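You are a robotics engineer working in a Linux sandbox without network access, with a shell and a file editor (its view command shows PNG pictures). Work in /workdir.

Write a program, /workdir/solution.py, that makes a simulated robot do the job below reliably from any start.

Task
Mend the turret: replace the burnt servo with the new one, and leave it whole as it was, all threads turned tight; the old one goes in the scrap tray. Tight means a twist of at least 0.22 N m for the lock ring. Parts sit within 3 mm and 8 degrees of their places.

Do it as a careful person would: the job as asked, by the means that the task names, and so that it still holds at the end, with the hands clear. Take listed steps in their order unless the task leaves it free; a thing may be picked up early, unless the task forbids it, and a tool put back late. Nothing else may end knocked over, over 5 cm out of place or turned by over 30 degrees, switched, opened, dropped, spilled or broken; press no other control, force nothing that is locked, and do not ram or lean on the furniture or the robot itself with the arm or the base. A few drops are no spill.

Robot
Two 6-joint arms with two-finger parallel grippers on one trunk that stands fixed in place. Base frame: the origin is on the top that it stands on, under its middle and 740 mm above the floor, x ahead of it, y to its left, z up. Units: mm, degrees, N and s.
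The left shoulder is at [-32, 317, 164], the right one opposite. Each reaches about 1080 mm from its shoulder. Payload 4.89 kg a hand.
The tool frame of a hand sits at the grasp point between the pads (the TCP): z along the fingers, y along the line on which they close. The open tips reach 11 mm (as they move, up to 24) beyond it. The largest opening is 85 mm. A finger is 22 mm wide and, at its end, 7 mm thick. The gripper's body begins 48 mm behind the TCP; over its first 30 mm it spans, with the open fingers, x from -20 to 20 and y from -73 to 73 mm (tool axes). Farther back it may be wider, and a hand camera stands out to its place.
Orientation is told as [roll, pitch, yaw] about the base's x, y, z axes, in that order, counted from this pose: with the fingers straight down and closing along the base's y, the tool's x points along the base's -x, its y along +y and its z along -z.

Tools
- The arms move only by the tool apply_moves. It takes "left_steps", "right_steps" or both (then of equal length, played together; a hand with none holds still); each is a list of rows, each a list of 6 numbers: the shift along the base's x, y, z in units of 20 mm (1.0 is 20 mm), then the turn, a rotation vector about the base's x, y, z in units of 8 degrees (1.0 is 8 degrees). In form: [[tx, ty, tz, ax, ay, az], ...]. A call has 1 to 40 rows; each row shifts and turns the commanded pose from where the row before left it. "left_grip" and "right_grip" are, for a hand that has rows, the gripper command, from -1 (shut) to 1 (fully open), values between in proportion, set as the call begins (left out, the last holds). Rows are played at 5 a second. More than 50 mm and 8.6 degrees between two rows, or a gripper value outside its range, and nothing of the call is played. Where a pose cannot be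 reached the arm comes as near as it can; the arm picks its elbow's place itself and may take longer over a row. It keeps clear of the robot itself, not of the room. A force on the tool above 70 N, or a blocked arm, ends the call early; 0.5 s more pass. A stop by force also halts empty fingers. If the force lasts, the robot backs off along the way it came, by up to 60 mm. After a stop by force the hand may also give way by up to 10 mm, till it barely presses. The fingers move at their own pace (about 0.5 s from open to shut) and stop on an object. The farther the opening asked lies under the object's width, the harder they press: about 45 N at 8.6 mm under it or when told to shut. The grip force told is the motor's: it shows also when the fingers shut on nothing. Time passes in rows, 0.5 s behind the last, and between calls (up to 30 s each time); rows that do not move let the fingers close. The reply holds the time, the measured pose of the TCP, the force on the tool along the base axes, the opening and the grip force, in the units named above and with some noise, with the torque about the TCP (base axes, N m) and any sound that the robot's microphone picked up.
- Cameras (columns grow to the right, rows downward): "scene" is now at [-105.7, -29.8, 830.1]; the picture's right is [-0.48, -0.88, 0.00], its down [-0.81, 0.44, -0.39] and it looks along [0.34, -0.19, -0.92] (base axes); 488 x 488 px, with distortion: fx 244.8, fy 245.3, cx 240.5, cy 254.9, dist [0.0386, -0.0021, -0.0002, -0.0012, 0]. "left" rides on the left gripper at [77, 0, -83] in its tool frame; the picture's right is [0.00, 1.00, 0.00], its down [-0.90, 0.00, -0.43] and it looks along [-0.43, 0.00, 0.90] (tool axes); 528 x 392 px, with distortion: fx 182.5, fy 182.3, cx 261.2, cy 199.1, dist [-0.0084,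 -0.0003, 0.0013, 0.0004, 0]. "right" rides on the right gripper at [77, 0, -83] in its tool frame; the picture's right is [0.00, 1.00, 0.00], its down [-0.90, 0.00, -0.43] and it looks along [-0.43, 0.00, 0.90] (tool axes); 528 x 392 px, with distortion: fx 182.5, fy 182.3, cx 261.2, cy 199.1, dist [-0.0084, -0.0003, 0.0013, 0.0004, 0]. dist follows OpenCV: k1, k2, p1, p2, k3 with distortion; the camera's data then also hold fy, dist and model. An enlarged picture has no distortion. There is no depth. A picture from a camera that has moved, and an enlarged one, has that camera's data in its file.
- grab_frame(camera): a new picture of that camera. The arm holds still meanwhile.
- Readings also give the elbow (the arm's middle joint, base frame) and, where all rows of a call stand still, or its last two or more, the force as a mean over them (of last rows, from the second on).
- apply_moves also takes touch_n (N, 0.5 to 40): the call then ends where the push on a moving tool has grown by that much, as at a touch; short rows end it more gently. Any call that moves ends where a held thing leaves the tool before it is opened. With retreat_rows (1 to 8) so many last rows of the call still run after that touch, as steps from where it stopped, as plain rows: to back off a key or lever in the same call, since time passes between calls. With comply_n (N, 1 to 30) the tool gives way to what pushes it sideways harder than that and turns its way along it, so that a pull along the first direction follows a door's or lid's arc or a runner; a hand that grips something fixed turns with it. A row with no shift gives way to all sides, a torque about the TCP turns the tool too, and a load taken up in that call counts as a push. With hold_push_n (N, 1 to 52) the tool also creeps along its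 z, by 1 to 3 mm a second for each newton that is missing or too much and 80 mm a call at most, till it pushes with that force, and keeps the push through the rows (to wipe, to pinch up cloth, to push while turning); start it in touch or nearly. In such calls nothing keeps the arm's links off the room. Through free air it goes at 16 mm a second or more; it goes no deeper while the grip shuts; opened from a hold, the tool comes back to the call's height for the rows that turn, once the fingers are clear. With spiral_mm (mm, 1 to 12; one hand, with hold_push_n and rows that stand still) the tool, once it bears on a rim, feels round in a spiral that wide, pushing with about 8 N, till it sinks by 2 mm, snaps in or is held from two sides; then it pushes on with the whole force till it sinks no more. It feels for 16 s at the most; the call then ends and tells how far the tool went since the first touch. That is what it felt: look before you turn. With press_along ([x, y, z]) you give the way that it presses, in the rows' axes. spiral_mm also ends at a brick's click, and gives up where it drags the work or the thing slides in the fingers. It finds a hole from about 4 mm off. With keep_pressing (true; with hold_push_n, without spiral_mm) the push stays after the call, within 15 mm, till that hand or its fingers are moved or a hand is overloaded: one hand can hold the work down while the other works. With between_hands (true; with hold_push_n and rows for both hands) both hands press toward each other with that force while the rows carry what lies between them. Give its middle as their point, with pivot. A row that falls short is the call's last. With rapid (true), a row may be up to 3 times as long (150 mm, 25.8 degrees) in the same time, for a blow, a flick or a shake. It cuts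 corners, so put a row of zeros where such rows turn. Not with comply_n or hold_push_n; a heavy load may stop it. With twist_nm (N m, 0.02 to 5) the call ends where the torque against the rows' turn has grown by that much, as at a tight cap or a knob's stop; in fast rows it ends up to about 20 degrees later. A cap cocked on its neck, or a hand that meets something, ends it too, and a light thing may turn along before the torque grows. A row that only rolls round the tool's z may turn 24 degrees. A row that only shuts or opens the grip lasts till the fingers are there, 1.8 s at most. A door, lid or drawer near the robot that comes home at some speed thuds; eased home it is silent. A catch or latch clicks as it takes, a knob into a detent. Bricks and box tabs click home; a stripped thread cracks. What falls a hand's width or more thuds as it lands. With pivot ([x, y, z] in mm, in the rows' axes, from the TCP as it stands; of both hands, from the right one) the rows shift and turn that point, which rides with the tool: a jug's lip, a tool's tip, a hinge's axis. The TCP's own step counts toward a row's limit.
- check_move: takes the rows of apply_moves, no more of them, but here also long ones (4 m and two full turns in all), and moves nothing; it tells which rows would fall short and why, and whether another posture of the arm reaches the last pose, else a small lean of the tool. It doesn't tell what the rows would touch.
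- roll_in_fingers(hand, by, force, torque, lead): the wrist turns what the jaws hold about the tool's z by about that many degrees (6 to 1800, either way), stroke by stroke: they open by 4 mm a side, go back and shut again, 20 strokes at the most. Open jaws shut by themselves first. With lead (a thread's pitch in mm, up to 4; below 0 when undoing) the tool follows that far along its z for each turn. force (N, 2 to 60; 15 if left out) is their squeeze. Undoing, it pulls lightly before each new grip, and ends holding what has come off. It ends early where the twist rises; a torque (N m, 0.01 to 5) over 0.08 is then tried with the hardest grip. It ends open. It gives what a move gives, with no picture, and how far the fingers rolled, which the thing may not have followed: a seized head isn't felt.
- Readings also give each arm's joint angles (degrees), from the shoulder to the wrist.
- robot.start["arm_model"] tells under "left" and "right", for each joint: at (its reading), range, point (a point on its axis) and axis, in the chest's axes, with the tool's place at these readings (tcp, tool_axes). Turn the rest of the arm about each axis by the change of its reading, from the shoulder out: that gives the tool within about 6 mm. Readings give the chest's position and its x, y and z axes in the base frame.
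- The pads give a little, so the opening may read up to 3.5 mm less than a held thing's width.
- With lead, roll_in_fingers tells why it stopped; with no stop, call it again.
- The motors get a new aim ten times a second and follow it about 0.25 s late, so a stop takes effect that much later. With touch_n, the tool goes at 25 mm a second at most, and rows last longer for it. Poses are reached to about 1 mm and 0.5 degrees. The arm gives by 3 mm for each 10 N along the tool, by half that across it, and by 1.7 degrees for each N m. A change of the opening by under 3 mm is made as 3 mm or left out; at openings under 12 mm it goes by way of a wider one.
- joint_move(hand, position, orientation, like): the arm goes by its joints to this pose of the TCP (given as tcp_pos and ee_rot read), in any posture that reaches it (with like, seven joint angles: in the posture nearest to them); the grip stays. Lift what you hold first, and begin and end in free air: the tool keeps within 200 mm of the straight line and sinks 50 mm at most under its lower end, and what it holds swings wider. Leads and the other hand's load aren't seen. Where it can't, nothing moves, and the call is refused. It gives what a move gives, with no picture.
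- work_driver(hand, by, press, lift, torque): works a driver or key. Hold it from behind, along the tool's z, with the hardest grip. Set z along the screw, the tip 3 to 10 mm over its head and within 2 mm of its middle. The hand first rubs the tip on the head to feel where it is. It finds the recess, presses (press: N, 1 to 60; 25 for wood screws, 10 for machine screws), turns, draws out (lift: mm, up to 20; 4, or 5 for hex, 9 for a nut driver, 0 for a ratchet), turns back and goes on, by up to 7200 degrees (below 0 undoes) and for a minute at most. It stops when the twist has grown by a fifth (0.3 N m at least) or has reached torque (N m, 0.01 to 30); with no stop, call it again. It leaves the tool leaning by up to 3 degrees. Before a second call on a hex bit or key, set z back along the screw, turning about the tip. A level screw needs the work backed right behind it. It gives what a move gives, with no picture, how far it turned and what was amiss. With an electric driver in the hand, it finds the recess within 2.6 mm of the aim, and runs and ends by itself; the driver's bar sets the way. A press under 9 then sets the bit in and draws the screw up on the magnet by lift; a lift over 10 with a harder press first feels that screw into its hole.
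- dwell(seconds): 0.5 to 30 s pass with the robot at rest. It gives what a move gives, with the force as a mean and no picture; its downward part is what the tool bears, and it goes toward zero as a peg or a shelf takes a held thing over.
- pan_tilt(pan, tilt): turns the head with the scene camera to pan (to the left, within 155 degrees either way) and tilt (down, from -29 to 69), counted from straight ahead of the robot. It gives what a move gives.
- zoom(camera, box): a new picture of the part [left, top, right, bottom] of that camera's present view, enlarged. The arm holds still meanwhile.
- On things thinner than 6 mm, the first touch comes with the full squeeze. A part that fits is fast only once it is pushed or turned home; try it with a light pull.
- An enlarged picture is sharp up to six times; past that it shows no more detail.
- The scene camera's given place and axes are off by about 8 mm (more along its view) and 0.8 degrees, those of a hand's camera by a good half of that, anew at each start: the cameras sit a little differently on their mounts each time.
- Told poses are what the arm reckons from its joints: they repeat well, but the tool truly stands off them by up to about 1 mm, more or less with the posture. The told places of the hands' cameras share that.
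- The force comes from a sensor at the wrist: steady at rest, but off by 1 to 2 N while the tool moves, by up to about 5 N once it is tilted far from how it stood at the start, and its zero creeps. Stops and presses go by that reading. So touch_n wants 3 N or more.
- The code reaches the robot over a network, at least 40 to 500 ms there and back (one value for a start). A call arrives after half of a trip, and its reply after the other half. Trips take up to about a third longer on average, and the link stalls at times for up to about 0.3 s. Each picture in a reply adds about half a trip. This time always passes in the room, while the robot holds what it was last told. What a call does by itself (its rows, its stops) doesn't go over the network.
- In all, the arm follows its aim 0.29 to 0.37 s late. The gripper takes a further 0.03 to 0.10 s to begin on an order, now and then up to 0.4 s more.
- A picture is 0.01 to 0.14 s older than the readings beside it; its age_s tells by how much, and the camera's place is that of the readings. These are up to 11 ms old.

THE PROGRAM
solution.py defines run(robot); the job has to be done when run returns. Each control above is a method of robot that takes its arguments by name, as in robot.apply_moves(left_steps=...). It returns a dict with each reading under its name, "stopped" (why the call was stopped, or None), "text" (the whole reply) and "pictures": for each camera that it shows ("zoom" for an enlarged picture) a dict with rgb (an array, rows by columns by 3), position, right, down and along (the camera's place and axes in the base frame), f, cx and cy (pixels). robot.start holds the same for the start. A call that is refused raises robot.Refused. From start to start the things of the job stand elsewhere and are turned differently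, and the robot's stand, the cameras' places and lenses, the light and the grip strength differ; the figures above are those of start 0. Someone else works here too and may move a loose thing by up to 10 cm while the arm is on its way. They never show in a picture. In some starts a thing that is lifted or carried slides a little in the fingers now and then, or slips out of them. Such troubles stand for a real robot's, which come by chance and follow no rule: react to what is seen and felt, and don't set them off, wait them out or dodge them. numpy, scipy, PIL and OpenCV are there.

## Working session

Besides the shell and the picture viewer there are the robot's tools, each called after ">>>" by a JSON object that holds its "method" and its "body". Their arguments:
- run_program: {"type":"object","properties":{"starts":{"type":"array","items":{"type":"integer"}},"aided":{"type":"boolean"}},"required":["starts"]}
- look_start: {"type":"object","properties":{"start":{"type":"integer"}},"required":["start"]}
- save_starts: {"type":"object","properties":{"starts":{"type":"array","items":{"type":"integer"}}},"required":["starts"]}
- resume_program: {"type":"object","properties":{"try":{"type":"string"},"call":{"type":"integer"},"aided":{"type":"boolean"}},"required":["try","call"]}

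Start 0 reads:
time: 0.0
left_tcp_pos: [385.0, -49.3, 364.7]
left_ee_rot: [0.0, 0.0, 0.1]
left_wrist_force: [0.0, 0.0, 0.0]
left_wrist_torque: [0.0, 0.0, 0.0]
left_grip_width: 85.2
left_grasp_force: 0.0
left_joint angles: [41.7, 8.6, 0.0, 78.1, 86.7, 90.0, 41.8]
left_elbow: [103.0, 373.2, 584.0]
right_tcp_pos: [520.6, -614.6, 295.9]
right_ee_rot: [0.0, 0.0, 0.0]
right_wrist_force: [0.0, 0.0, 0.0]
right_wrist_torque: [0.0, 0.0, 0.0]
right_grip_width: 85.2
right_grasp_force: 0.1
right_joint angles: [-38.5, -0.9, 0.0, 98.4, 97.5, 90.0, -38.5]
right_elbow: [59.0, -409.9, 589.1]
chest position: [0.0, -0.1, 164.0]
chest axes: [[1.0, 0.0, 0.0], [0.0, 1.0, 0.0], [0.0, 0.0, 1.0]]
head pan, tilt: [-28.7, 67.2]
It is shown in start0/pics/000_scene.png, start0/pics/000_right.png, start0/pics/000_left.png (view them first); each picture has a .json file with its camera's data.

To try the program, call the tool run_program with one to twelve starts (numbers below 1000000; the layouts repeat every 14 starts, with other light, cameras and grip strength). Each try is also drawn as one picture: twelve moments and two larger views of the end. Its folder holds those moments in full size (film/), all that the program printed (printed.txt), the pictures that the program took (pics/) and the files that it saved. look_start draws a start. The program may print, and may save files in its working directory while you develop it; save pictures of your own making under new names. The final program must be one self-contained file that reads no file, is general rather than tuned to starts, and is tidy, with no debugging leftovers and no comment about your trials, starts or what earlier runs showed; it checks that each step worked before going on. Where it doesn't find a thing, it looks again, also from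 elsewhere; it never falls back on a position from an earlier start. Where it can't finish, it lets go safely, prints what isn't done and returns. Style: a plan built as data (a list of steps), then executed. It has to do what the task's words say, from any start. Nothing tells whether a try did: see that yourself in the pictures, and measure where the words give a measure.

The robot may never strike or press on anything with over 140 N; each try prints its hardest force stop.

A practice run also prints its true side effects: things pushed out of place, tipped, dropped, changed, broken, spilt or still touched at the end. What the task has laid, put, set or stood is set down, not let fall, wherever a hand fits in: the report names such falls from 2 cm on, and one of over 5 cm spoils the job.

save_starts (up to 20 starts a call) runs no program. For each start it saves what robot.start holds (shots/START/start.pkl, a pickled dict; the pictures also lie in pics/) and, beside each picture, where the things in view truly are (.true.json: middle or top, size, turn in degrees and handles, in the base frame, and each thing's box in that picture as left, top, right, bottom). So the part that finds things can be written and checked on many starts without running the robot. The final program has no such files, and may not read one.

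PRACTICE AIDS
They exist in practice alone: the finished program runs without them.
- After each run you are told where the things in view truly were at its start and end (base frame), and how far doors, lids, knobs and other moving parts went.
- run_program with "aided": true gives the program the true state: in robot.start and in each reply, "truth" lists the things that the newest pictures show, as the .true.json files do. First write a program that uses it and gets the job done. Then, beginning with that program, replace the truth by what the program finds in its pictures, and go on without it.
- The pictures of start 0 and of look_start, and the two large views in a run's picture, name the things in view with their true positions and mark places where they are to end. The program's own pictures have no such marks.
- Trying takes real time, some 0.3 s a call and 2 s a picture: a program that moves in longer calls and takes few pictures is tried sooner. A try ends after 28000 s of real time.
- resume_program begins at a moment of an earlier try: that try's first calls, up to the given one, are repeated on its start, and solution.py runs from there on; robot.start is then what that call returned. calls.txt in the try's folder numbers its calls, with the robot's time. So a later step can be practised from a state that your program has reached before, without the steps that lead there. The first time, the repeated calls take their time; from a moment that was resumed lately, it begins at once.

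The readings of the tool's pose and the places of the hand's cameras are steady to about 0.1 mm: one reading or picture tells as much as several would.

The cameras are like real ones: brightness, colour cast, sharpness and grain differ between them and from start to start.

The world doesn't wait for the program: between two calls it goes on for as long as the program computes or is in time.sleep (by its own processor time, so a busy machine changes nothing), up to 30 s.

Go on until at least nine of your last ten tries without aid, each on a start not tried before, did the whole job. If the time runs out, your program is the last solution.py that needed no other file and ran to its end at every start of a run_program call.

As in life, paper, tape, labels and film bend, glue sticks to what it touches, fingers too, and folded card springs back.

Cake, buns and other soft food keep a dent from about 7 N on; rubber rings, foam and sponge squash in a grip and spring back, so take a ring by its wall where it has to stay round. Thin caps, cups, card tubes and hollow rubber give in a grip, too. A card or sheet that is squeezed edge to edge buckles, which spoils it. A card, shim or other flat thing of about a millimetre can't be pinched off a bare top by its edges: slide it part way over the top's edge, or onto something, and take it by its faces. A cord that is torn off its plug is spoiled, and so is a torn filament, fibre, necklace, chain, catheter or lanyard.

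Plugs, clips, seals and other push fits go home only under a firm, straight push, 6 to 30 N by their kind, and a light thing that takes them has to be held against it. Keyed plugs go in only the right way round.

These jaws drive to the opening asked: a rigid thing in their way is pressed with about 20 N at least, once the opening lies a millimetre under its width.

```bash
cd /workdir; ls -laR . | head -50; nproc; free -g; python3 -V
```

```text
.:
total 16
drwxr-xr-x  4 agent agent 4096 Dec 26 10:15 .
drwxr-xr-x 22 root  root  4096 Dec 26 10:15 ..
drwxr-xr-x  2 agent agent 4096 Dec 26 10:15 pics
drwxr-xr-x  3 agent agent 4096 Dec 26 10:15 start0

./pics:
total 8
drwxr-xr-x 2 agent agent 4096 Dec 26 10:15 .
drwxr-xr-x 4 agent agent 4096 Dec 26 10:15 ..

./start0:
total 12
drwxr-xr-x 3 agent agent 4096 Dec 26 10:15 .
drwxr-xr-x 4 agent agent 4096 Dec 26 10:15 ..
drwxr-xr-x 2 agent agent 4096 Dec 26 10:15 pics

./start0/pics:
total 1016
drwxr-xr-x 2 agent agent   4096 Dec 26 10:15 .
drwxr-xr-x 3 agent agent   4096 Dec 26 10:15 ..
-rw-r--r-- 1 agent agent    271 Jan  1  1970 000_left.json
-rw-r--r-- 1 agent agent 334932 Jan  1  1970 000_left.png
-rw-r--r-- 1 agent agent    273 Jan  1  1970 000_right.json
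-rw-r--r-- 1 agent agent 290861 Jan  1  1970 000_right.png
-rw-r--r-- 1 agent agent    274 Jan  1  1970 000_scene.json
-rw-r--r-- 1 agent agent 386321 Jan  1  1970 000_scene.png
2
               total        used        free      shared  buff/cache   available
Mem:               3           0           3           0           0           3
Swap:              0           0           0
Python 3.13.15
```

View /workdir/start0/pics/000_scene.png

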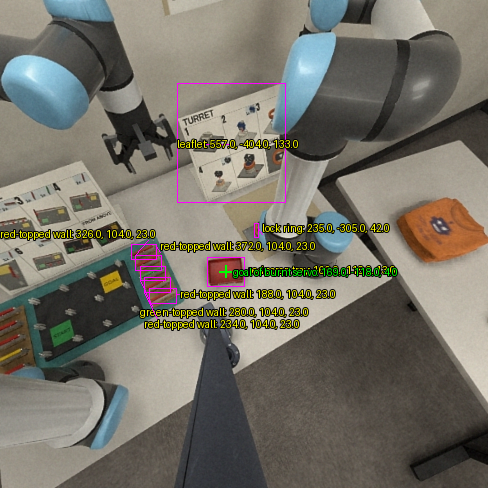

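View /workdir/start0/pics/000_right.png

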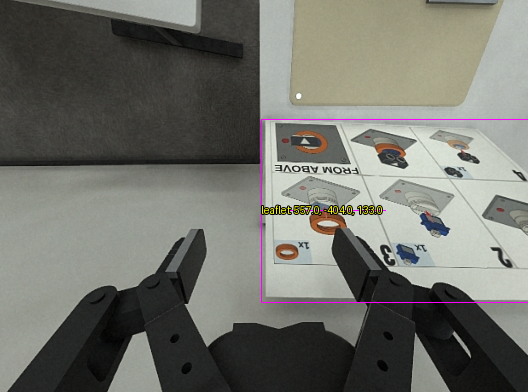

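View /workdir/start0/pics/000_left.png

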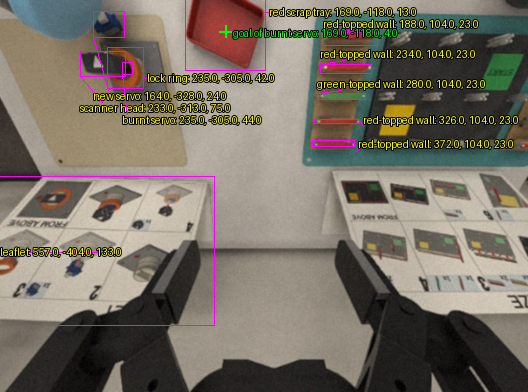

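>>> {"method": "save_starts", "body": {"starts": [0,1,2,3,4,5,6,7,8,9,10,11,12,13]}}

```text
shots/0: start.pkl, pics/000_scene.true.json, pics/000_right.true.json, pics/000_left.true.json
shots/1: start.pkl, pics/000_scene.true.json, pics/000_right.true.json, pics/000_left.true.json
shots/2: start.pkl, pics/000_scene.true.json, pics/000_right.true.json, pics/000_left.true.json
shots/3: start.pkl, pics/000_scene.true.json, pics/000_right.true.json, pics/000_left.true.json
shots/4: start.pkl, pics/000_scene.true.json, pics/000_right.true.json, pics/000_left.true.json
shots/5: start.pkl, pics/000_scene.true.json, pics/000_right.true.json, pics/000_left.true.json
shots/6: start.pkl, pics/000_scene.true.json, pics/000_right.true.json, pics/000_left.true.json
shots/7: start.pkl, pics/000_scene.true.json, pics/000_right.true.json, pics/000_left.true.json
shots/8: start.pkl, pics/000_scene.true.json, pics/000_right.true.json, pics/000_left.true.json
shots/9: start.pkl, pics/000_scene.true.json, pics/000_right.true.json, pics/000_left.true.json
shots/10: start.pkl, pics/000_scene.true.json, pics/000_right.true.json, pics/000_left.true.json
shots/11: start.pkl, pics/000_scene.true.json, pics/000_right.true.json, pics/000_left.true.json
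shots/12: start.pkl, pics/000_scene.true.json, pics/000_right.true.json, pics/000_left.true.json
shots/13: start.pkl, pics/000_scene.true.json, pics/000_right.true.json, pics/000_left.true.json
```

```bash
cd /workdir; cat start0/pics/*.json; ls -R shots | head -40
```

```text
{"position": [309.0, -49.2, 448.5], "right": [-0.002, 1.0, -0.0009], "down": [0.9024, 0.0022, 0.4309], "along": [0.4309, 0.0001, -0.9024], "f": 182.5, "cx": 261.2, "cy": 199.1, "fy": 182.3, "dist": [-0.0084, -0.0003, 0.0013, 0.0004, 0], "model": "radial", "age_s": 0.046}{"position": [444.0, -614.4, 378.9], "right": [-0.0013, 1.0, -0.0006], "down": [0.9025, 0.0015, 0.4308], "along": [0.4308, 0.0001, -0.9025], "f": 182.5, "cx": 261.2, "cy": 199.1, "fy": 182.3, "dist": [-0.0084, -0.0003, 0.0013, 0.0004, 0], "model": "radial", "age_s": 0.021}{"position": [-105.7, -29.8, 830.1], "right": [-0.4799, -0.8773, 0.0], "down": [-0.8087, 0.4424, -0.3875], "along": [0.34, -0.186, -0.9219], "f": 244.8, "cx": 240.5, "cy": 254.9, "fy": 245.3, "dist": [0.0386, -0.0021, -0.0002, -0.0012, 0], "model": "radial", "age_s": 0.027}shots:
0
1
10
11
12
13
2
3
4
5
6
7
8
9

shots/0:
pics
start.pkl

shots/0/pics:
000_left.json
000_left.png
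000_left.true.json
000_right.json
000_right.png
000_right.true.json
000_scene.json
000_scene.png
000_scene.true.json

shots/1:
pics
start.pkl

shots/1/pics:
000_left.json
000_left.png
000_left.true.json
000_right.json
```

```bash
cd /workdir; cat shots/0/pics/000_left.true.json; echo; python3 -c "
import pickle
s=pickle.load(open('shots/0/start.pkl','rb'))
for k,v in s.items():
    if k=='pictures':
        for c,p in v.items(): print(c,{kk:(vv if kk!='rgb' else vv.shape) for kk,vv in p.items()})
    else: print(k,repr(v))
"
```

```text
{"time_s": 0.0, "things": [{"name": "new servo", "centre": [164.0, -328.0, 24.0], "size": [46.0, 16.0, 44.0], "yaw": 107.0, "tilt": 0, "foot_top_z": [2.0, 46.0], "box": [93, 11, 124, 37]}, {"name": "scanner head", "centre": [233.0, -313.0, 75.0], "size": [48.0, 29.0, 34.0], "yaw": -90.0, "tilt": 0, "foot_top_z": [58.0, 92.0], "box": [80, 51, 125, 76]}, {"name": "lock ring", "centre": [235.0, -305.0, 42.0], "size": [59.0, 59.0, 14.0], "yaw": -90.0, "tilt": 0, "foot_top_z": [35.0, 49.0], "box": [107, 47, 143, 88]}, {"name": "burnt servo", "centre": [235.0, -305.0, 44.0], "size": [46.0, 16.0, 44.0], "yaw": -90.0, "tilt": 0, "foot_top_z": [23.0, 66.0], "box": [122, 62, 132, 74]}, {"name": "scrap tray", "top": [169.0, -118.0, 4.0], "size": [108.0, 78.0], "yaw": -113.0}, {"name": "leaflet", "centre": [557.0, -404.0, 133.0], "size": [420.0, 193.0, 265.0], "yaw": -92.0, "tilt": 0, "foot_top_z": [0.0, 265.0], "box": [-13, 176, 214, 325]}, {"name": "red-topped wall", "centre": [372.0, 104.0, 23.0], "size": [84.0, 8.0, 32.0], "yaw": -90.0, "tilt": 0, "foot_top_z": [7.0, 39.0], "box": [312, 140, 354, 146]}, {"name": "red-topped wall", "centre": [326.0, 104.0, 23.0], "size": [84.0, 8.0, 32.0], "yaw": -90.0, "tilt": 0, "foot_top_z": [7.0, 39.0], "box":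 [314, 119, 359, 123]}, {"name": "green-topped wall", "centre": [280.0, 104.0, 23.0], "size": [84.0, 8.0, 32.0], "yaw": -90.0, "tilt": 0, "foot_top_z": [7.0, 39.0], "box": [317, 93, 365, 99]}, {"name": "red-topped wall", "centre": [234.0, 104.0, 23.0], "size": [84.0, 8.0, 32.0], "yaw": -90.0, "tilt": 0, "foot_top_z": [7.0, 39.0], "box": [320, 64, 371, 73]}, {"name": "red-topped wall", "centre": [188.0, 104.0, 23.0], "size": [84.0, 8.0, 32.0], "yaw": -90.0, "tilt": 0, "foot_top_z": [7.0, 39.0], "box": [323, 32, 377, 45]}, {"name": "red scrap tray", "centre": [169.0, -118.0, 13.0], "size": [120.0, 90.0, 26.0], "yaw": -113.0, "tilt": 0, "foot_top_z": [0.0, 26.0], "box": [185, -6, 265, 70]}]}
stopped None
text 'time: 0.0\nleft_tcp_pos: [385.0, -49.3, 364.7]\nleft_ee_rot: [0.0, 0.0, 0.1]\nleft_wrist_force: [0.0, 0.0, 0.0]\nleft_wrist_torque: [0.0, 0.0, 0.0]\nleft_grip_width: 85.2\nleft_grasp_force: 0.0\nleft_joint angles: [41.7, 8.6, 0.0, 78.1, 86.7, 90.0, 41.8]\nleft_elbow: [103.0, 373.2, 584.0]\nright_tcp_pos: [520.6, -614.6, 295.9]\nright_ee_rot: [0.0, 0.0, 0.0]\nright_wrist_force: [0.0, 0.0, 0.0]\nright_wrist_torque: [0.0, 0.0, 0.0]\nright_grip_width: 85.2\nright_grasp_force: 0.1\nright_joint angles: [-38.5, -0.9, 0.0, 98.4, 97.5, 90.0, -38.5]\nright_elbow: [59.0, -409.9, 589.1]\nchest position: [0.0, -0.1, 164.0]\nchest axes: [[1.0, 0.0, 0.0], [0.0, 1.0, 0.0], [0.0, 0.0, 1.0]]\nhead pan, tilt: [-28.7, 67.2]'
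time 0.0
left_tcp_pos [385.0, -49.3, 364.7]
left_ee_rot [0.0, 0.0, 0.1]
left_wrist_force [0.0, 0.0, 0.0]
left_wrist_torque [0.0, 0.0, 0.0]
left_grip_width 85.2
left_grasp_force 0.0
left_joint angles [41.7, 8.6, 0.0, 78.1, 86.7, 90.0, 41.8]
left_elbow [103.0, 373.2, 584.0]
right_tcp_pos [520.6, -614.6, 295.9]
right_ee_rot [0.0, 0.0, 0.0]
right_wrist_force [0.0, 0.0, 0.0]
right_wrist_torque [0.0, 0.0, 0.0]
right_grip_width 85.2
right_grasp_force 0.1
right_joint angles [-38.5, -0.9, 0.0, 98.4, 97.5, 90.0, -38.5]
right_elbow [59.0, -409.9, 589.1]
chest position [0.0, -0.1, 164.0]
chest axes [[1.0, 0.0, 0.0], [0.0, 1.0, 0.0], [0.0, 0.0, 1.0]]
head pan, tilt [-28.7, 67.2]
scene {'position': array([-105.7,  -29.8,  830.1]), 'right': array([-0.4799, -0.8773,  0.    ]), 'down': array([-0.8087,  0.4424, -0.3875]), 'along': array([ 0.34  , -0.186 , -0.9219]), 'f': 244.8, 'cx': 240.5, 'cy': 254.9, 'fy': 245.3, 'dist': array([ 0.0386, -0.0021, -0.0002, -0.0012,  0.    ]), 'model': 'radial', 'age_s': 0.027, 'rgb': (488, 488, 3)}
right {'position': array([ 444. , -614.4,  378.9]), 'right': array([-1.3e-03,  1.0e+00, -6.0e-04]), 'down': array([0.9025, 0.0015, 0.4308]), 'along': array([ 4.308e-01,  1.000e-04, -9.025e-01]), 'f': 182.5, 'cx': 261.2, 'cy': 199.1, 'fy': 182.3, 'dist': array([-0.0084, -0.0003,  0.0013,  0.0004,  0.    ]), 'model': 'radial', 'age_s': 0.021, 'rgb': (392, 528, 3)}
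left {'position': array([309. , -49.2, 448.5]), 'right': array([-2.e-03,  1.e+00, -9.e-04]), 'down': array([0.9024, 0.0022, 0.4309]), 'along': array([ 4.309e-01,  1.000e-04, -9.024e-01]), 'f': 182.5, 'cx': 261.2, 'cy': 199.1, 'fy': 182.3, 'dist': array([-0.0084, -0.0003,  0.0013,  0.0004,  0.    ]), 'model': 'radial', 'age_s': 0.046, 'rgb': (392, 528, 3)}
arm_model {'left': {'at': [41.7, 8.59, 0.0, 78.12, 86.72, 89.97, 41.76], 'range': [[-170.0, 170.0], [-95.0, 112.0], [0.0, 0.0], [2.0, 164.0], [-66.0, 273.0], [-170.0, 170.0], [-175.0, 175.0]], 'point': [[60.0, 420.0, 0.0], [-31.8, 317.0, 0.0], [-31.8, 317.0, 0.0], [102.7, 372.5, 420.3], [394.9, 112.2, 442.8], [310.4, 17.4, 442.8], [385.1, -49.2, 342.8]], 'axis': [[0.0, 0.0, -1.0], [0.6653, 0.7466, 0.0], [0.0, 0.0, 0.0], [0.6653, 0.7466, 0.0], [-0.6653, -0.7466, 0.0], [0.7466, -0.6653, 0.0002], [0.0002, 0.0006, 1.0]], 'slides': [False, False, False, False, False, False, False], 'tcp': [385.0, -49.3, 200.8], 'tool_axes': [[-1.0, -0.001, 0.0002], [-0.001, 1.0, -0.0006], [-0.0002, -0.0006, -1.0]]}, 'right': {'at': [-38.45, -0.92, 0.0, 98.4, 97.48, 90.03, -38.45], 'range': [[-170.0, 170.0], [-95.0, 112.0], [0.0, 0.0], [2.0, 164.0], [-66.0, 273.0], [-170.0, 170.0], [-175.0, 175.0]], 'point': [[60.0, -420.0, 0.0], [145.8, -311.9, 0.0], [145.8, -311.9, 0.0], [59.0, -410.3, 425.0], [363.4, -652.0, 373.9], [442.4, -552.5, 373.9], [520.6, -614.7, 273.9]], 'axis': [[0.0, 0.0, 1.0], [0.6219, 0.7831, 0.0], [0.0, 0.0, 0.0], [0.6219, 0.7831, 0.0], [-0.6219, -0.7831, 0.0], [-0.7831, 0.6219, 0.0001], [-0.0005, -0.0004, -1.0]], 'slides': [False, False, False, False, False, False, False], 'tcp': [520.6, -614.8, 131.9], 'tool_axes': [[-1.0, 0.0, 0.0005], [0.0, 1.0, -0.0004], [-0.0005, -0.0004, -1.0]]}}
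```

>>> {"method": "look_start", "body": {"start": 1}}

```text
time: 0.0
left_tcp_pos: [474.3, -25.6, 282.2]
left_ee_rot: [0.0, -0.1, -0.1]
left_wrist_force: [0.0, 0.0, 0.0]
left_wrist_torque: [0.0, 0.0, 0.0]
left_grip_width: 85.2
left_grasp_force: 0.0
left_joint angles: [34.3, 14.3, 0.0, 83.3, 97.6, 90.0, 34.2]
left_elbow: [142.0, 355.0, 576.0]
right_tcp_pos: [404.7, -474.1, 331.6]
right_ee_rot: [0.0, 0.0, 0.0]
right_wrist_force: [0.0, 0.0, 0.0]
right_wrist_torque: [0.0, 0.0, 0.0]
right_grip_width: 85.2
right_grasp_force: 0.1
right_joint angles: [-31.4, -23.4, 0.0, 110.6, 87.1, 90.0, -31.5]
right_elbow: [-81.1, -326.0, 553.9]
chest position: [0.1, -0.1, 164.0]
chest axes: [[1.0, 0.0, 0.0], [0.0, 1.0, 0.0], [0.0, 0.0, 1.0]]
head pan, tilt: [-31.1, 57.7]
pictures: runs/002_start1/pics/000_scene.png, runs/002_start1/pics/000_right.png, runs/002_start1/pics/000_left.png
```

```bash
cd /workdir; python3 -c "
import json,pickle
for s in range(14):
    th={}
    for c in ['scene','left','right']:
        for t in json.load(open(f'shots/{s}/pics/000_{c}.true.json'))['things']:
            th.setdefault(t['name'],[t,[]])[1].append(c)
    st=pickle.load(open(f'shots/{s}/start.pkl','rb'))
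    print('---',s,st['left_tcp_pos'],st['right_tcp_pos'],st['head pan, tilt'], st['scene']['position'] if 'scene' in st else st['pictures']['scene']['position'])
    for n,(t,c) in th.items():
        if 'wall' in n: continue
        print('  ',n,t.get('centre',t.get('top')),t['size'],t['yaw'],t.get('tilt'),t.get('foot_top_z'),c)
"
python3 -c "
from PIL import Image
ims=[Image.open(f'/workdir/shots/{s}/pics/000_scene.png') for s in range(14)]
W=Image.new('RGB',(488*4,488*4))
for i,m in enumerate(ims): W.paste(m,((i%4)*488,(i//4)*488))
W.save('/tmp/m.png')
"
```

```text
--- 0 [385.0, -49.3, 364.7] [520.6, -614.6, 295.9] [-28.7, 67.2] [-105.7  -29.8  830.1]
   new servo [164.0, -328.0, 24.0] [46.0, 16.0, 44.0] 107.0 0 [2.0, 46.0] ['scene', 'left', 'right']
   scanner head [233.0, -313.0, 75.0] [48.0, 29.0, 34.0] -90.0 0 [58.0, 92.0] ['scene', 'left', 'right']
   lock ring [235.0, -305.0, 42.0] [59.0, 59.0, 14.0] -90.0 0 [35.0, 49.0] ['scene', 'left', 'right']
   burnt servo [235.0, -305.0, 44.0] [46.0, 16.0, 44.0] -90.0 0 [23.0, 66.0] ['scene', 'left', 'right']
   scrap tray [169.0, -118.0, 4.0] [108.0, 78.0] -113.0 None None ['scene', 'left', 'right']
   leaflet [557.0, -404.0, 133.0] [420.0, 193.0, 265.0] -92.0 0 [0.0, 265.0] ['scene', 'left', 'right']
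   red scrap tray [169.0, -118.0, 13.0] [120.0, 90.0, 26.0] -113.0 0 [0.0, 26.0] ['scene', 'left', 'right']
--- 1 [474.3, -25.6, 282.2] [404.7, -474.1, 331.6] [-31.1, 57.7] [-95.9 -38.7 841.4]
   new servo [432.0, -308.0, 24.0] [46.0, 16.0, 44.0] -164.0 0 [2.0, 46.0] ['scene', 'left', 'right']
   scanner head [283.0, -313.0, 75.0] [48.0, 29.0, 34.0] -90.0 0 [58.0, 92.0] ['scene', 'left', 'right']
   lock ring [285.0, -305.0, 42.0] [59.0, 59.0, 14.0] -90.0 0 [35.0, 49.0] ['scene', 'left', 'right']
   burnt servo [285.0, -305.0, 44.0] [46.0, 16.0, 44.0] -90.0 0 [23.0, 66.0] ['scene', 'left', 'right']
   scrap tray [248.0, -101.0, 4.0] [108.0, 78.0] -97.0 None None ['scene', 'left', 'right']
   leaflet [594.0, -343.0, 133.0] [420.0, 193.0, 265.0] -84.0 0 [0.0, 265.0] ['scene', 'scene', 'left', 'left', 'right', 'right']
   red scrap tray [248.0, -101.0, 13.0] [120.0, 90.0, 26.0] -97.0 0 [0.0, 26.0] ['scene', 'left', 'right']
--- 2 [384.2, -53.1, 336.2] [470.4, -494.9, 331.7] [-20.9, 66.7] [-101.4  -22.4  830.7]
   new servo [365.0, -399.0, 24.0] [46.0, 16.0, 44.0] 76.0 0 [2.0, 46.0] ['scene', 'left', 'right']
   scanner head [233.0, -313.0, 75.0] [48.0, 29.0, 34.0] -90.0 0 [58.0, 92.0] ['scene', 'left', 'right']
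   lock ring [235.0, -305.0, 42.0] [59.0, 59.0, 14.0] -90.0 0 [35.0, 49.0] ['scene', 'left', 'right']
   burnt servo [235.0, -305.0, 44.0] [46.0, 16.0, 44.0] -90.0 0 [23.0, 66.0] ['scene', 'left', 'right']
   scrap tray [263.0, -137.0, 4.0] [108.0, 78.0] -76.0 None None ['scene', 'left', 'right']
   leaflet [547.0, -387.0, 133.0] [420.0, 193.0, 265.0] -83.0 0 [0.0, 265.0] ['scene', 'left', 'right']
   red scrap tray [263.0, -137.0, 13.0] [120.0, 90.0, 26.0] -76.0 0 [0.0, 26.0] ['scene', 'left', 'right']
--- 3 [560.9, -21.3, 309.9] [423.4, -616.4, 298.9] [-42.2, 68.8] [-115.8  -40.1  828.5]
   new servo [254.0, -425.0, 24.0] [46.0, 16.0, 44.0] 123.0 0 [2.0, 46.0] ['scene', 'left', 'right']
   scanner head [233.0, -313.0, 75.0] [48.0, 29.0, 34.0] -90.0 0 [58.0, 92.0] ['scene', 'left', 'right']
   lock ring [235.0, -305.0, 42.0] [59.0, 59.0, 14.0] -90.0 0 [35.0, 49.0] ['scene', 'left', 'right']
   burnt servo [235.0, -305.0, 44.0] [46.0, 16.0, 44.0] -90.0 0 [23.0, 66.0] ['scene', 'left', 'right']
   scrap tray [232.0, -110.0, 4.0] [108.0, 78.0] -91.0 None None ['scene', 'left', 'right']
   leaflet [568.0, -402.0, 133.0] [420.0, 193.0, 265.0] -91.0 0 [0.0, 265.0] ['scene', 'scene', 'left', 'left', 'right', 'right']
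--- 4 [559.4, -45.0, 327.5] [413.2, -493.5, 328.6] [-35.0, 64.2] [-105.8  -38.   833.5]
   new servo [310.0, -339.0, 24.0] [46.0, 16.0, 44.0] -151.0 0 [2.0, 46.0] ['scene', 'left', 'right']
   scanner head [233.0, -313.0, 75.0] [48.0, 29.0, 34.0] -90.0 0 [58.0, 92.0] ['scene', 'left', 'right']
   lock ring [235.0, -305.0, 42.0] [59.0, 59.0, 14.0] -90.0 0 [35.0, 49.0] ['scene', 'left', 'right']
   scrap tray [219.0, -138.0, 4.0] [108.0, 78.0] -88.0 None None ['scene', 'left', 'right']
   leaflet [567.0, -388.0, 133.0] [420.0, 193.0, 265.0] -92.0 0 [0.0, 265.0] ['scene', 'scene', 'left', 'left', 'right', 'right']
--- 5 [383.3, -62.0, 351.3] [390.8, -455.7, 322.0] [-33.1, 63.1] [-103.1  -37.   834.7]
   new servo [358.0, -474.0, 24.0] [46.0, 16.0, 44.0] -46.0 0 [2.0, 46.0] ['scene', 'left', 'right']
   scanner head [233.0, -313.0, 75.0] [48.0, 29.0, 34.0] -90.0 0 [58.0, 92.0] ['scene', 'left', 'right']
   lock ring [235.0, -305.0, 42.0] [59.0, 59.0, 14.0] -90.0 0 [35.0, 49.0] ['scene', 'left', 'right']
   burnt servo [235.0, -305.0, 44.0] [46.0, 16.0, 44.0] -90.0 0 [23.0, 66.0] ['scene', 'left', 'right']
   scrap tray [184.0, -125.0, 4.0] [108.0, 78.0] -79.0 None None ['scene', 'left', 'right']
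   leaflet [560.0, -391.0, 133.0] [420.0, 193.0, 265.0] -93.0 0 [0.0, 265.0] ['scene', 'left', 'right']
   red scrap tray [184.0, -125.0, 13.0] [120.0, 90.0, 26.0] -79.0 0 [0.0, 26.0] ['scene', 'left', 'right']
--- 6 [383.7, -62.7, 333.4] [397.1, -560.3, 376.9] [-18.4, 66.9] [-100.7  -19.7  830.4]
   new servo [275.0, -369.0, 24.0] [46.0, 16.0, 44.0] -2.0 0 [2.0, 46.0] ['scene', 'left', 'right']
   scanner head [233.0, -313.0, 75.0] [48.0, 29.0, 34.0] -90.0 0 [58.0, 92.0] ['scene', 'left', 'right']
   lock ring [235.0, -305.0, 42.0] [59.0, 59.0, 14.0] -90.0 0 [35.0, 49.0] ['scene', 'left', 'right']
   burnt servo [235.0, -305.0, 44.0] [46.0, 16.0, 44.0] -90.0 0 [23.0, 66.0] ['scene', 'left', 'right']
   scrap tray [158.0, -131.0, 4.0] [108.0, 78.0] -85.0 None None ['scene', 'left', 'right']
   leaflet [561.0, -382.0, 133.0] [420.0, 193.0, 265.0] -86.0 0 [0.0, 265.0] ['scene', 'left', 'right']
   red scrap tray [158.0, -131.0, 13.0] [120.0, 90.0, 26.0] -85.0 0 [0.0, 26.0] ['scene', 'left', 'right']
--- 7 [467.2, -85.1, 299.5] [396.6, -481.1, 285.2] [-37.4, 68.8] [-112.6  -36.2  828.5]
   new servo [264.0, -441.0, 24.0] [46.0, 16.0, 44.0] -51.0 0 [2.0, 46.0] ['scene', 'left', 'right']
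   scanner head [233.0, -313.0, 75.0] [48.0, 29.0, 34.0] -90.0 0 [58.0, 92.0] ['scene', 'left', 'right']
   lock ring [235.0, -305.0, 42.0] [59.0, 59.0, 14.0] -90.0 0 [35.0, 49.0] ['scene', 'left', 'right']
   scrap tray [240.0, -126.0, 4.0] [108.0, 78.0] -58.0 None None ['scene', 'left', 'right']
   leaflet [539.0, -404.0, 133.0] [420.0, 193.0, 265.0] -93.0 0 [0.0, 265.0] ['scene', 'left', 'right']
   red scrap tray [240.0, -126.0, 13.0] [120.0, 90.0, 26.0] -58.0 0 [0.0, 26.0] ['scene', 'left', 'right']
--- 8 [560.9, -8.2, 347.5] [384.9, -506.3, 376.1] [-16.6, 68.8] [-102.8  -17.1  828.4]
   new servo [158.0, -300.0, 24.0] [46.0, 16.0, 44.0] 176.0 0 [2.0, 46.0] ['scene', 'left', 'right']
   scanner head [233.0, -313.0, 75.0] [48.0, 29.0, 34.0] -90.0 0 [58.0, 92.0] ['scene', 'left', 'right']
   lock ring [235.0, -305.0, 42.0] [59.0, 59.0, 14.0] -90.0 0 [35.0, 49.0] ['scene', 'left', 'right']
   scrap tray [220.0, -126.0, 4.0] [108.0, 78.0] -65.0 None None ['scene', 'left', 'right']
   leaflet [548.0, -389.0, 133.0] [420.0, 193.0, 265.0] -89.0 0 [0.0, 265.0] ['scene', 'scene', 'left', 'left', 'right', 'right']
--- 9 [470.0, -67.6, 283.6] [422.1, -475.9, 328.1] [-20.2, 62.9] [-96.1 -23.5 834.9]
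   new servo [247.0, -438.0, 24.0] [46.0, 16.0, 44.0] 65.0 0 [2.0, 46.0] ['scene', 'left', 'right']
   scanner head [233.0, -313.0, 75.0] [48.0, 29.0, 34.0] -90.0 0 [58.0, 92.0] ['scene', 'left', 'right']
   lock ring [235.0, -305.0, 42.0] [59.0, 59.0, 14.0] -90.0 0 [35.0, 49.0] ['scene', 'left', 'right']
   scrap tray [210.0, -122.0, 4.0] [108.0, 78.0] -82.0 None None ['scene', 'left', 'right']
   leaflet [565.0, -388.0, 133.0] [420.0, 193.0, 265.0] -92.0 0 [0.0, 265.0] ['scene', 'scene', 'left', 'left', 'right', 'right']
   red scrap tray [210.0, -122.0, 13.0] [120.0, 90.0, 26.0] -82.0 0 [0.0, 26.0] ['scene', 'left', 'right']
--- 10 [383.8, -56.7, 302.5] [453.7, -490.7, 313.3] [-31.0, 60.7] [-99.2 -36.5 837.6]
   new servo [356.0, -416.0, 24.0] [46.0, 16.0, 44.0] 10.0 0 [2.0, 46.0] ['scene', 'left', 'right']
   scanner head [233.0, -313.0, 75.0] [48.0, 29.0, 34.0] -90.0 0 [58.0, 92.0] ['scene', 'left', 'right']
   lock ring [235.0, -305.0, 42.0] [59.0, 59.0, 14.0] -90.0 0 [35.0, 49.0] ['scene', 'left', 'right']
   burnt servo [235.0, -305.0, 44.0] [46.0, 16.0, 44.0] -90.0 0 [23.0, 66.0] ['scene', 'left', 'right']
   scrap tray [235.0, -127.0, 4.0] [108.0, 78.0] -126.0 None None ['scene', 'left', 'right']
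   leaflet [558.0, -377.0, 133.0] [420.0, 193.0, 265.0] -91.0 0 [0.0, 265.0] ['scene', 'left', 'right']
   red scrap tray [235.0, -127.0, 13.0] [120.0, 90.0, 26.0] -126.0 0 [0.0, 26.0] ['scene', 'left', 'right']
--- 11 [384.5, -53.9, 312.7] [459.3, -527.7, 327.3] [-31.6, 64.0] [-103.3  -34.8  833.7]
   new servo [250.0, -412.0, 24.0] [46.0, 16.0, 44.0] 3.0 0 [2.0, 46.0] ['scene', 'left', 'right']
   scanner head [283.0, -263.0, 75.0] [48.0, 29.0, 34.0] -90.0 0 [58.0, 92.0] ['scene', 'left', 'right']
   lock ring [285.0, -255.0, 42.0] [59.0, 59.0, 14.0] -90.0 0 [35.0, 49.0] ['scene', 'left', 'right']
   burnt servo [285.0, -255.0, 44.0] [46.0, 16.0, 44.0] -90.0 0 [23.0, 66.0] ['scene', 'left', 'right']
   scrap tray [255.0, -93.0, 4.0] [108.0, 78.0] -81.0 None None ['scene', 'left', 'right']
   red scrap tray [255.0, -93.0, 13.0] [120.0, 90.0, 26.0] -81.0 0 [0.0, 26.0] ['scene', 'left', 'right']
   leaflet [599.0, -333.0, 133.0] [420.0, 193.0, 265.0] -91.0 0 [0.0, 265.0] ['scene', 'left', 'right']
--- 12 [560.7, -18.0, 319.0] [477.7, -500.7, 345.4] [-27.4, 63.1] [-99.9 -31.2 834.7]
   new servo [421.0, -306.0, 24.0] [46.0, 16.0, 44.0] 50.0 0 [2.0, 46.0] ['scene', 'left', 'right']
   scanner head [283.0, -313.0, 75.0] [48.0, 29.0, 34.0] -90.0 0 [58.0, 92.0] ['scene', 'left', 'right']
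   lock ring [285.0, -305.0, 42.0] [59.0, 59.0, 14.0] -90.0 0 [35.0, 49.0] ['scene', 'left', 'right']
   scrap tray [195.0, -159.0, 4.0] [108.0, 78.0] -70.0 None None ['scene', 'left', 'right']
   leaflet [610.0, -378.0, 133.0] [420.0, 193.0, 265.0] -89.0 0 [0.0, 265.0] ['scene', 'scene', 'left', 'left', 'right', 'right']
--- 13 [466.7, -87.0, 298.1] [375.5, -534.1, 340.9] [-26.1, 64.6] [-101.   -28.8  832.9]
   new servo [235.0, -437.0, 24.0] [46.0, 16.0, 44.0] 101.0 0 [2.0, 46.0] ['scene', 'left', 'right']
   scanner head [233.0, -313.0, 75.0] [48.0, 29.0, 34.0] -90.0 0 [58.0, 92.0] ['scene', 'left', 'right']
   lock ring [235.0, -305.0, 42.0] [59.0, 59.0, 14.0] -90.0 0 [35.0, 49.0] ['scene', 'left', 'right']
   scrap tray [190.0, -136.0, 4.0] [108.0, 78.0] -110.0 None None ['scene', 'left', 'right']
   leaflet [560.0, -395.0, 133.0] [420.0, 193.0, 265.0] -90.0 0 [0.0, 265.0] ['scene', 'left', 'right']
   red scrap tray [190.0, -136.0, 13.0] [120.0, 90.0, 26.0] -110.0 0 [0.0, 26.0] ['scene', 'left', 'right']
```

View /tmp/m.png

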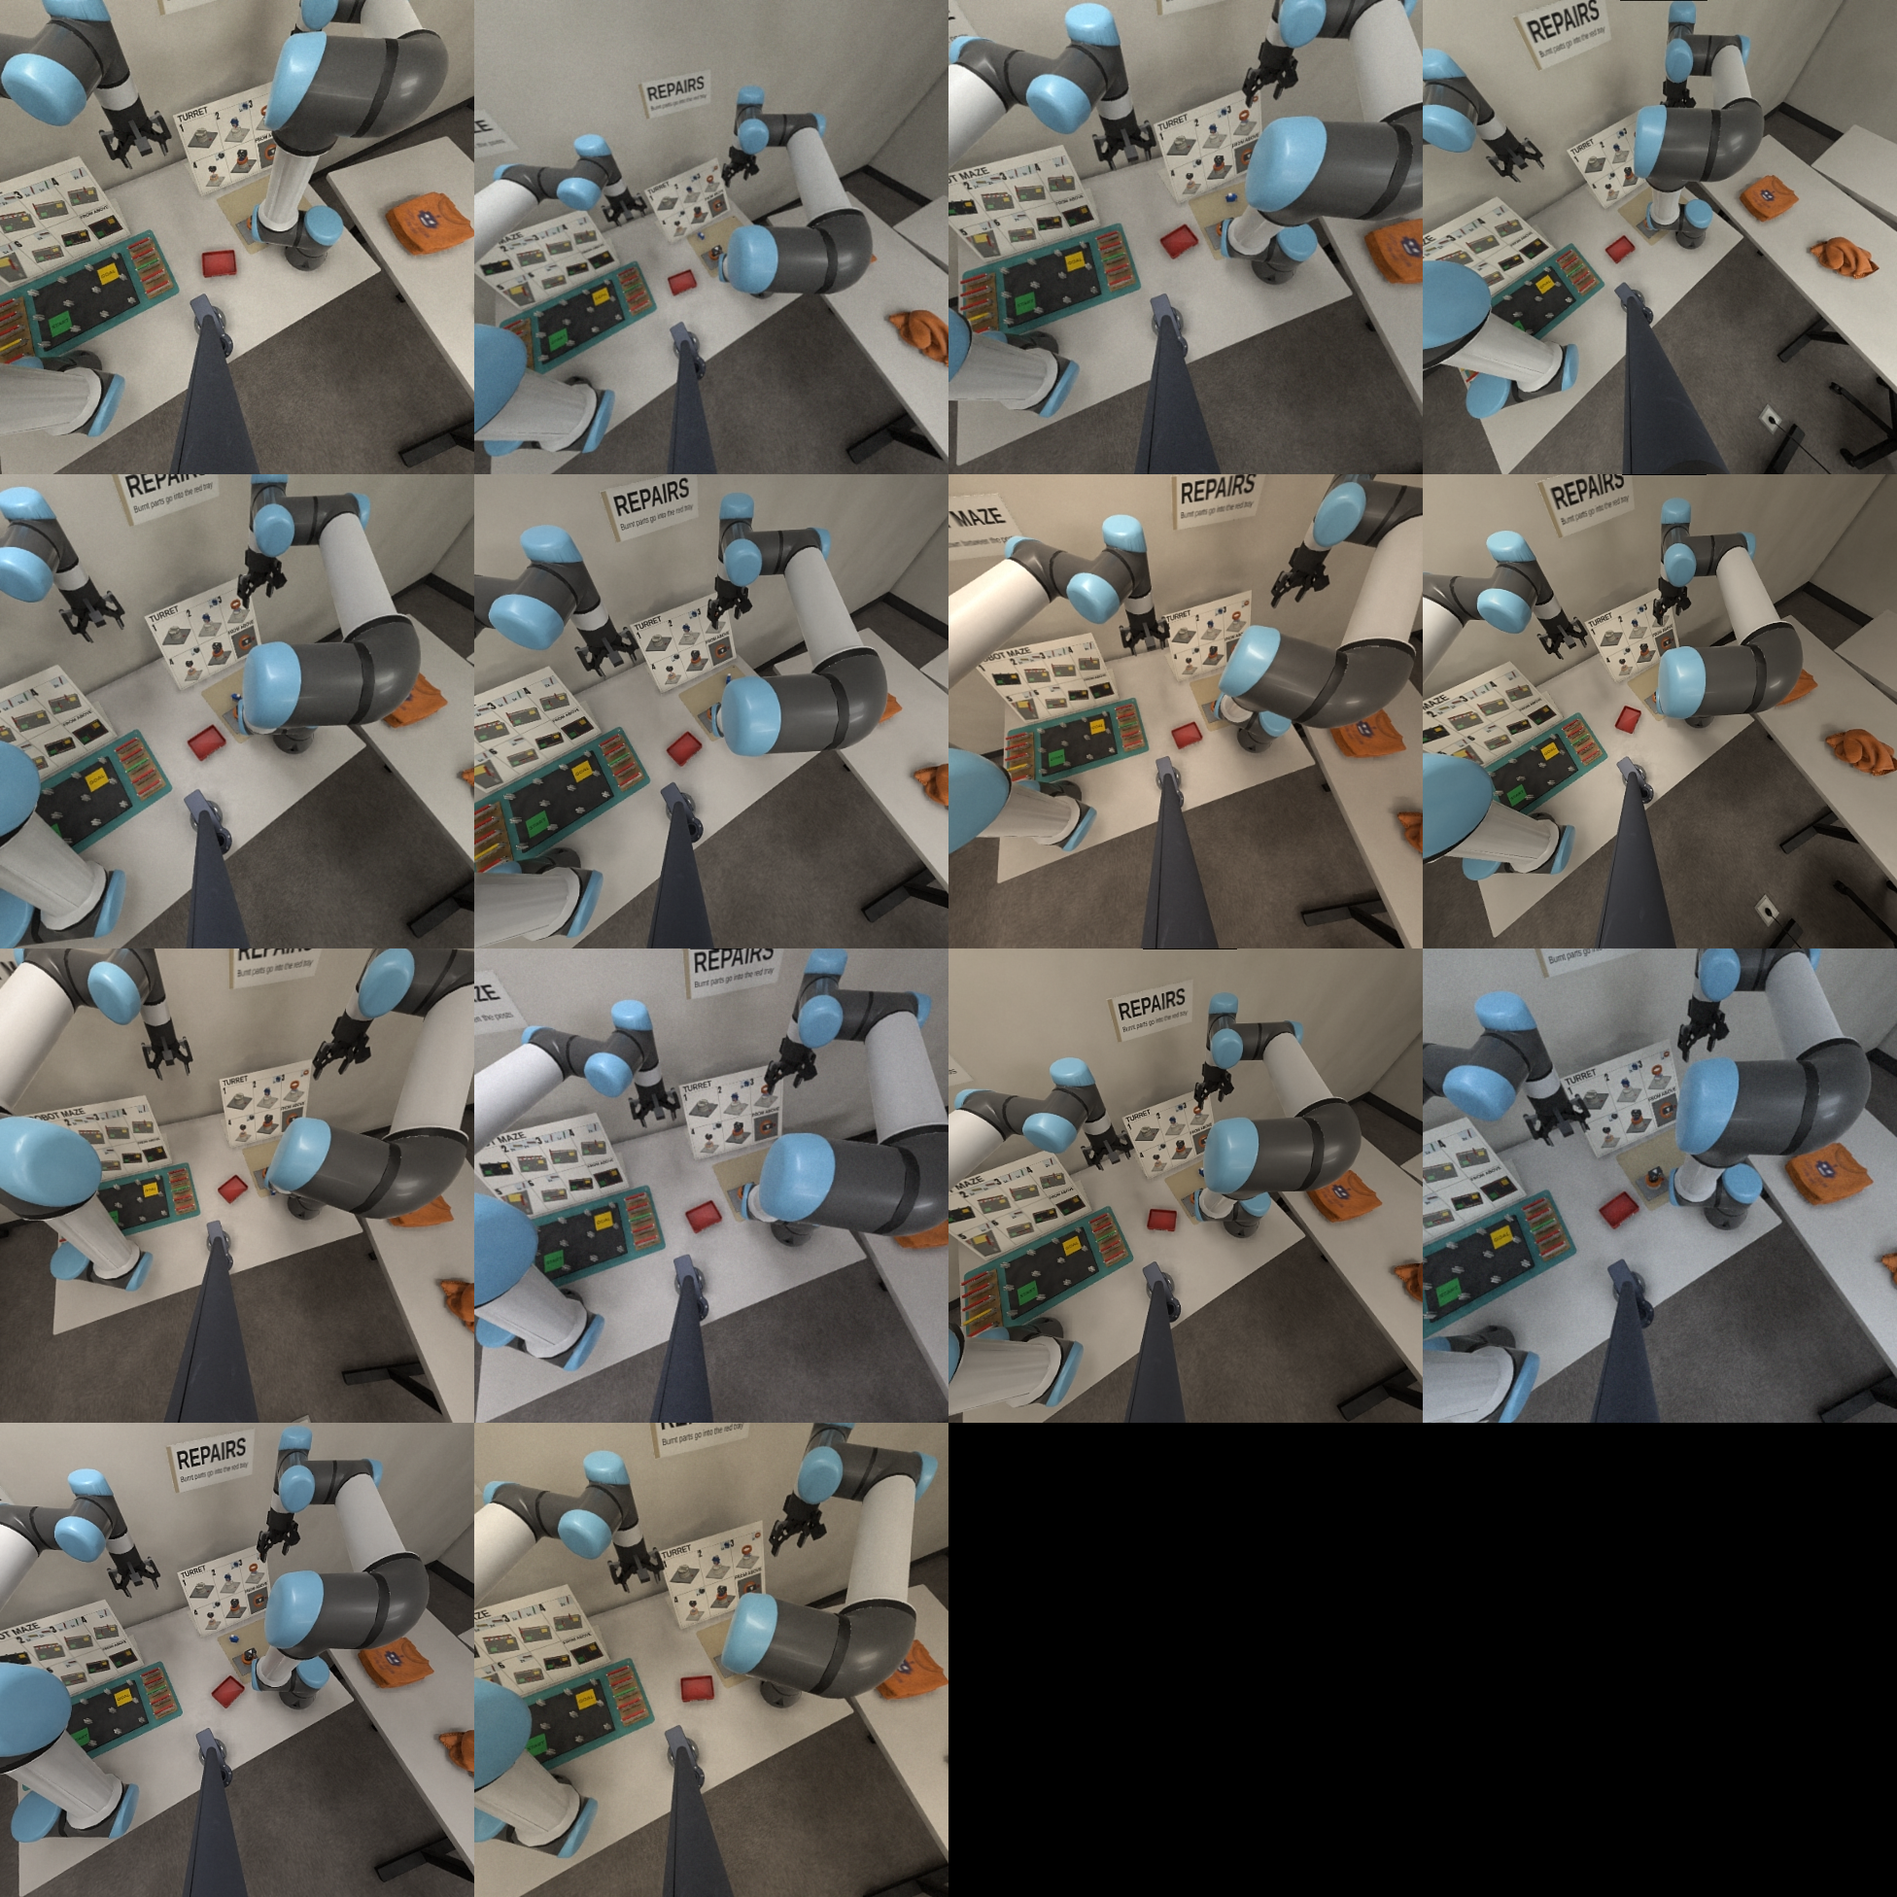

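```bash
mkdir -p /workdir/dev; cd /workdir; cat > dev/base.py <<'EOF'
import numpy as np, cv2, pickle
from scipy.spatial.transform import Rotation as Rot
R0 = np.diag([-1.0, 1.0, -1.0])
def rot_of(rpy): return Rot.from_euler('xyz', rpy, degrees=True).as_matrix() @ R0
class Arm:
    def __init__(s, robot, side, last=None):
        s.r, s.side = robot, side
        s.last = last or robot.start
    @property
    def p(s): return np.array(s.last[s.side+'_tcp_pos'], float)
    @property
    def R(s): return rot_of(s.last[s.side+'_ee_rot'])
    def rows(s, p, R, mm=40, deg=8):
        d = np.asarray(p, float)-s.p
        w = Rot.from_matrix(R @ s.R.T).as_rotvec(degrees=True)
        n = int(max(1, np.ceil(np.linalg.norm(d)/mm), np.ceil(np.linalg.norm(w)/deg)))
        return [list(d/n/20)+list(w/n/8)]*n
    def go(s, p, rpy=None, R=None, mm=40, deg=8, grip=None, **kw):
        if R is None: R = s.R if rpy is None else rot_of(rpy)
        rows = s.rows(p, R, mm, deg)
        if grip is not None: kw[s.side+'_grip'] = grip
        for i in range(0, len(rows), 40):
            s.last = s.r.apply_moves(**{s.side+'_steps': rows[i:i+40]}, **kw)
            if s.last['stopped']: break
        s.show('go')
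        return s.last
    def show(s, tag=''):
        l = s.last; k = s.side
        print(tag, l['time'], l[k+'_tcp_pos'], l[k+'_ee_rot'], 'F', l[k+'_wrist_force'], 'T', l[k+'_wrist_torque'], 'w', l[k+'_grip_width'], l[k+'_grasp_force'], l['stopped'])
EOF
cat dev/base.py > solution.py; cat >> solution.py <<'EOF'
def run(robot):
    L = Arm(robot, 'left')
    z = robot.zoom(camera='right', box=[255,110,528,310])
    print(z['text']); print({k:v for k,v in z['pictures']['zoom'].items() if k!='rgb'}, z['pictures']['zoom']['rgb'].shape)
    r = L.go([330,-330,260],[0,0,0])
    print(r['text']); print(r.keys(), r['pictures'].keys())
    r = L.go([380,-400,260],[0,-30,0])
    robot.grab_frame(camera='left')
    robot.zoom(camera='left', box=[100,40,428,280])
    r = L.go([260,-305,170],[0,0,0])
    robot.grab_frame(camera='left')
    robot.zoom(camera='left', box=[180,80,340,240])
    r = L.go([235,-280,170],[0,0,-90])
    robot.grab_frame(camera='left')
    robot.zoom(camera='left', box=[180,100,340,260])
    print(r['text'])
EOF
```

```text
(no output)
```

>>> {"method": "run_program", "body": {"starts": [0], "aided": true}}

```text
start 0: the program ran to its end; ended at 7 s after 11 calls; force stops 0; side effects: none; picture: runs/003_start0/film.png
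truly, at the start (base frame, mm): new servo middle [164.0, -328.0, 24.0], turned 107.0 degrees; scanner head middle [233.0, -313.0, 75.0], turned -90.0 degrees; lock ring middle [235.0, -305.0, 42.0], turned -90.0 degrees; burnt servo middle [235.0, -305.0, 44.0], turned -90.0 degrees; scrap tray top [169.0, -118.0, 4.0], turned -113.0 degrees; leaflet middle [557.0, -404.0, 133.0], turned -92.0 degrees; red-topped wall middle [372.0, 104.0, 23.0], turned -90.0 degrees; red-topped wall middle [326.0, 104.0, 23.0], turned -90.0 degrees; green-topped wall middle [280.0, 104.0, 23.0], turned -90.0 degrees; red-topped wall middle [234.0, 104.0, 23.0], turned -90.0 degrees; red-topped wall middle [188.0, 104.0, 23.0], turned -90.0 degrees; red scrap tray middle [169.0, -118.0, 13.0], turned -113.0 degrees
truly, at the end (base frame, mm): scanner head middle [233.0, -313.0, 75.0], turned -90.0 degrees; lock ring middle [235.0, -305.0, 42.0], turned -90.0 degrees; scrap tray top [169.0, -118.0, 4.0], turned -113.0 degrees; leaflet middle [557.0, -404.0, 133.0], turned -92.0 degrees; red scrap tray middle [169.0, -118.0, 13.0], turned -113.0 degrees
0, -0.02, 0.01] w 85.2 0.0 None
time: 2.5
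left_tcp_pos: [329.5, -329.7, 259.7]
left_ee_rot: [0.1, 0.0, 0.1]
left_wrist_force: [-0.1, 0.1, 0.0]
left_wrist_torque: [0.0, -0.02, 0.01]
left_grip_width: 85.2
left_grasp_force: 0.0
left_joint angles: [60.6, 44.0, 0.0, 41.3, 85.2, 90.1, 60.6]
left_elbow: [199.0, 159.2, 470.0]
right_tcp_pos: [520.5, -614.8, 295.9]
right_ee_rot: [0.0, 0.0, 0.0]
right_wrist_force: [-0.1, -0.1, -0.1]
right_wrist_torque: [0.02, -0.02, 0.01]
right_grip_width: 85.2
right_grasp_force: 0.0
right_joint angles: [-38.5, -0.9, 0.0, 98.4, 97.5, 90.1, -38.5]
right_elbow: [59.0, -409.9, 589.1]
left joints allow a turn about the tool's z of: [230.0, -110.0]
chest position: [0.0, -0.1, 164.0]
chest axes: [[1.0, -0.0001, 0.0], [0.0001, 1.0, 0.0], [0.0, 0.0, 1.0]]
head pan, tilt: [-28.7, 67.2]
dict_keys(['stopped', 'text', 'time', 'left_tcp_pos', 'left_ee_rot', 'left_wrist_force', 'left_wrist_torque', 'left_grip_width', 'left_grasp_force', 'left_joint angles', 'left_elbow', 'right_tcp_pos', 'right_ee_rot', 'right_wrist_force', 'right_wrist_torque', 'right_grip_width', 'right_grasp_force', 'right_joint angles', 'right_elbow', "left joints allow a turn about the tool's z of", 'chest position', 'chest axes', 'head pan, tilt', 'truth', 'pictures']) dict_keys([])
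go 3.7 [345.8, -352.3, 260.0] [0.1, -9.2, 0.1] F [0.4, 0.0, -0.3] T [0.0, 0.05, 0.01] w 85.2 0.1 None
go 5.4 [295.0, -324.9, 207.5] [0.0, -4.2, 0.1] F [0.9, -0.7, 0.1] T [0.1, 0.12, 0.02] w 85.2 0.0 None
go 6.7 [295.3, -324.8, 207.4] [0.0, -4.1, 0.1] F [0.5, -0.5, 0.1] T [0.09, 0.07, 0.02] w 85.2 0.2 None
time: 6.7
left_tcp_pos: [295.3, -324.8, 207.4]
left_ee_rot: [0.0, -4.1, 0.1]
left_wrist_force: [0.5, -0.5, 0.1]
left_wrist_torque: [0.09, 0.07, 0.02]
left_grip_width: 85.2
left_grasp_force: 0.2
left_joint angles: [63.8, 40.3, 0.0, 56.0, 98.0, 93.7, 63.8]
left_elbow: [174.9, 169.8, 488.0]
left hand out of reach, approached as far as the arm can: row 1 (row 1: the arm would meet the other arm; short by 7.0 mm and 8.0 degrees)
right_tcp_pos: [520.6, -614.3, 295.9]
right_ee_rot: [0.0, 0.0, 0.0]
right_wrist_force: [-0.1, 0.2, 0.0]
right_wrist_torque: [-0.02, -0.02, 0.0]
right_grip_width: 85.2
right_grasp_force: 0.0
right_joint angles: [-38.4, -0.9, 0.0, 98.4, 97.5, 90.0, -38.4]
right_elbow: [59.0, -409.9, 589.1]
left joints allow a turn about the tool's z of: [70.0, -50.0]
chest position: [0.0, -0.1, 164.0]
chest axes: [[1.0, 0.0, 0.0], [0.0, 1.0, 0.0], [0.0, 0.0, 1.0]]
head pan, tilt: [-28.7, 67.2]
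```

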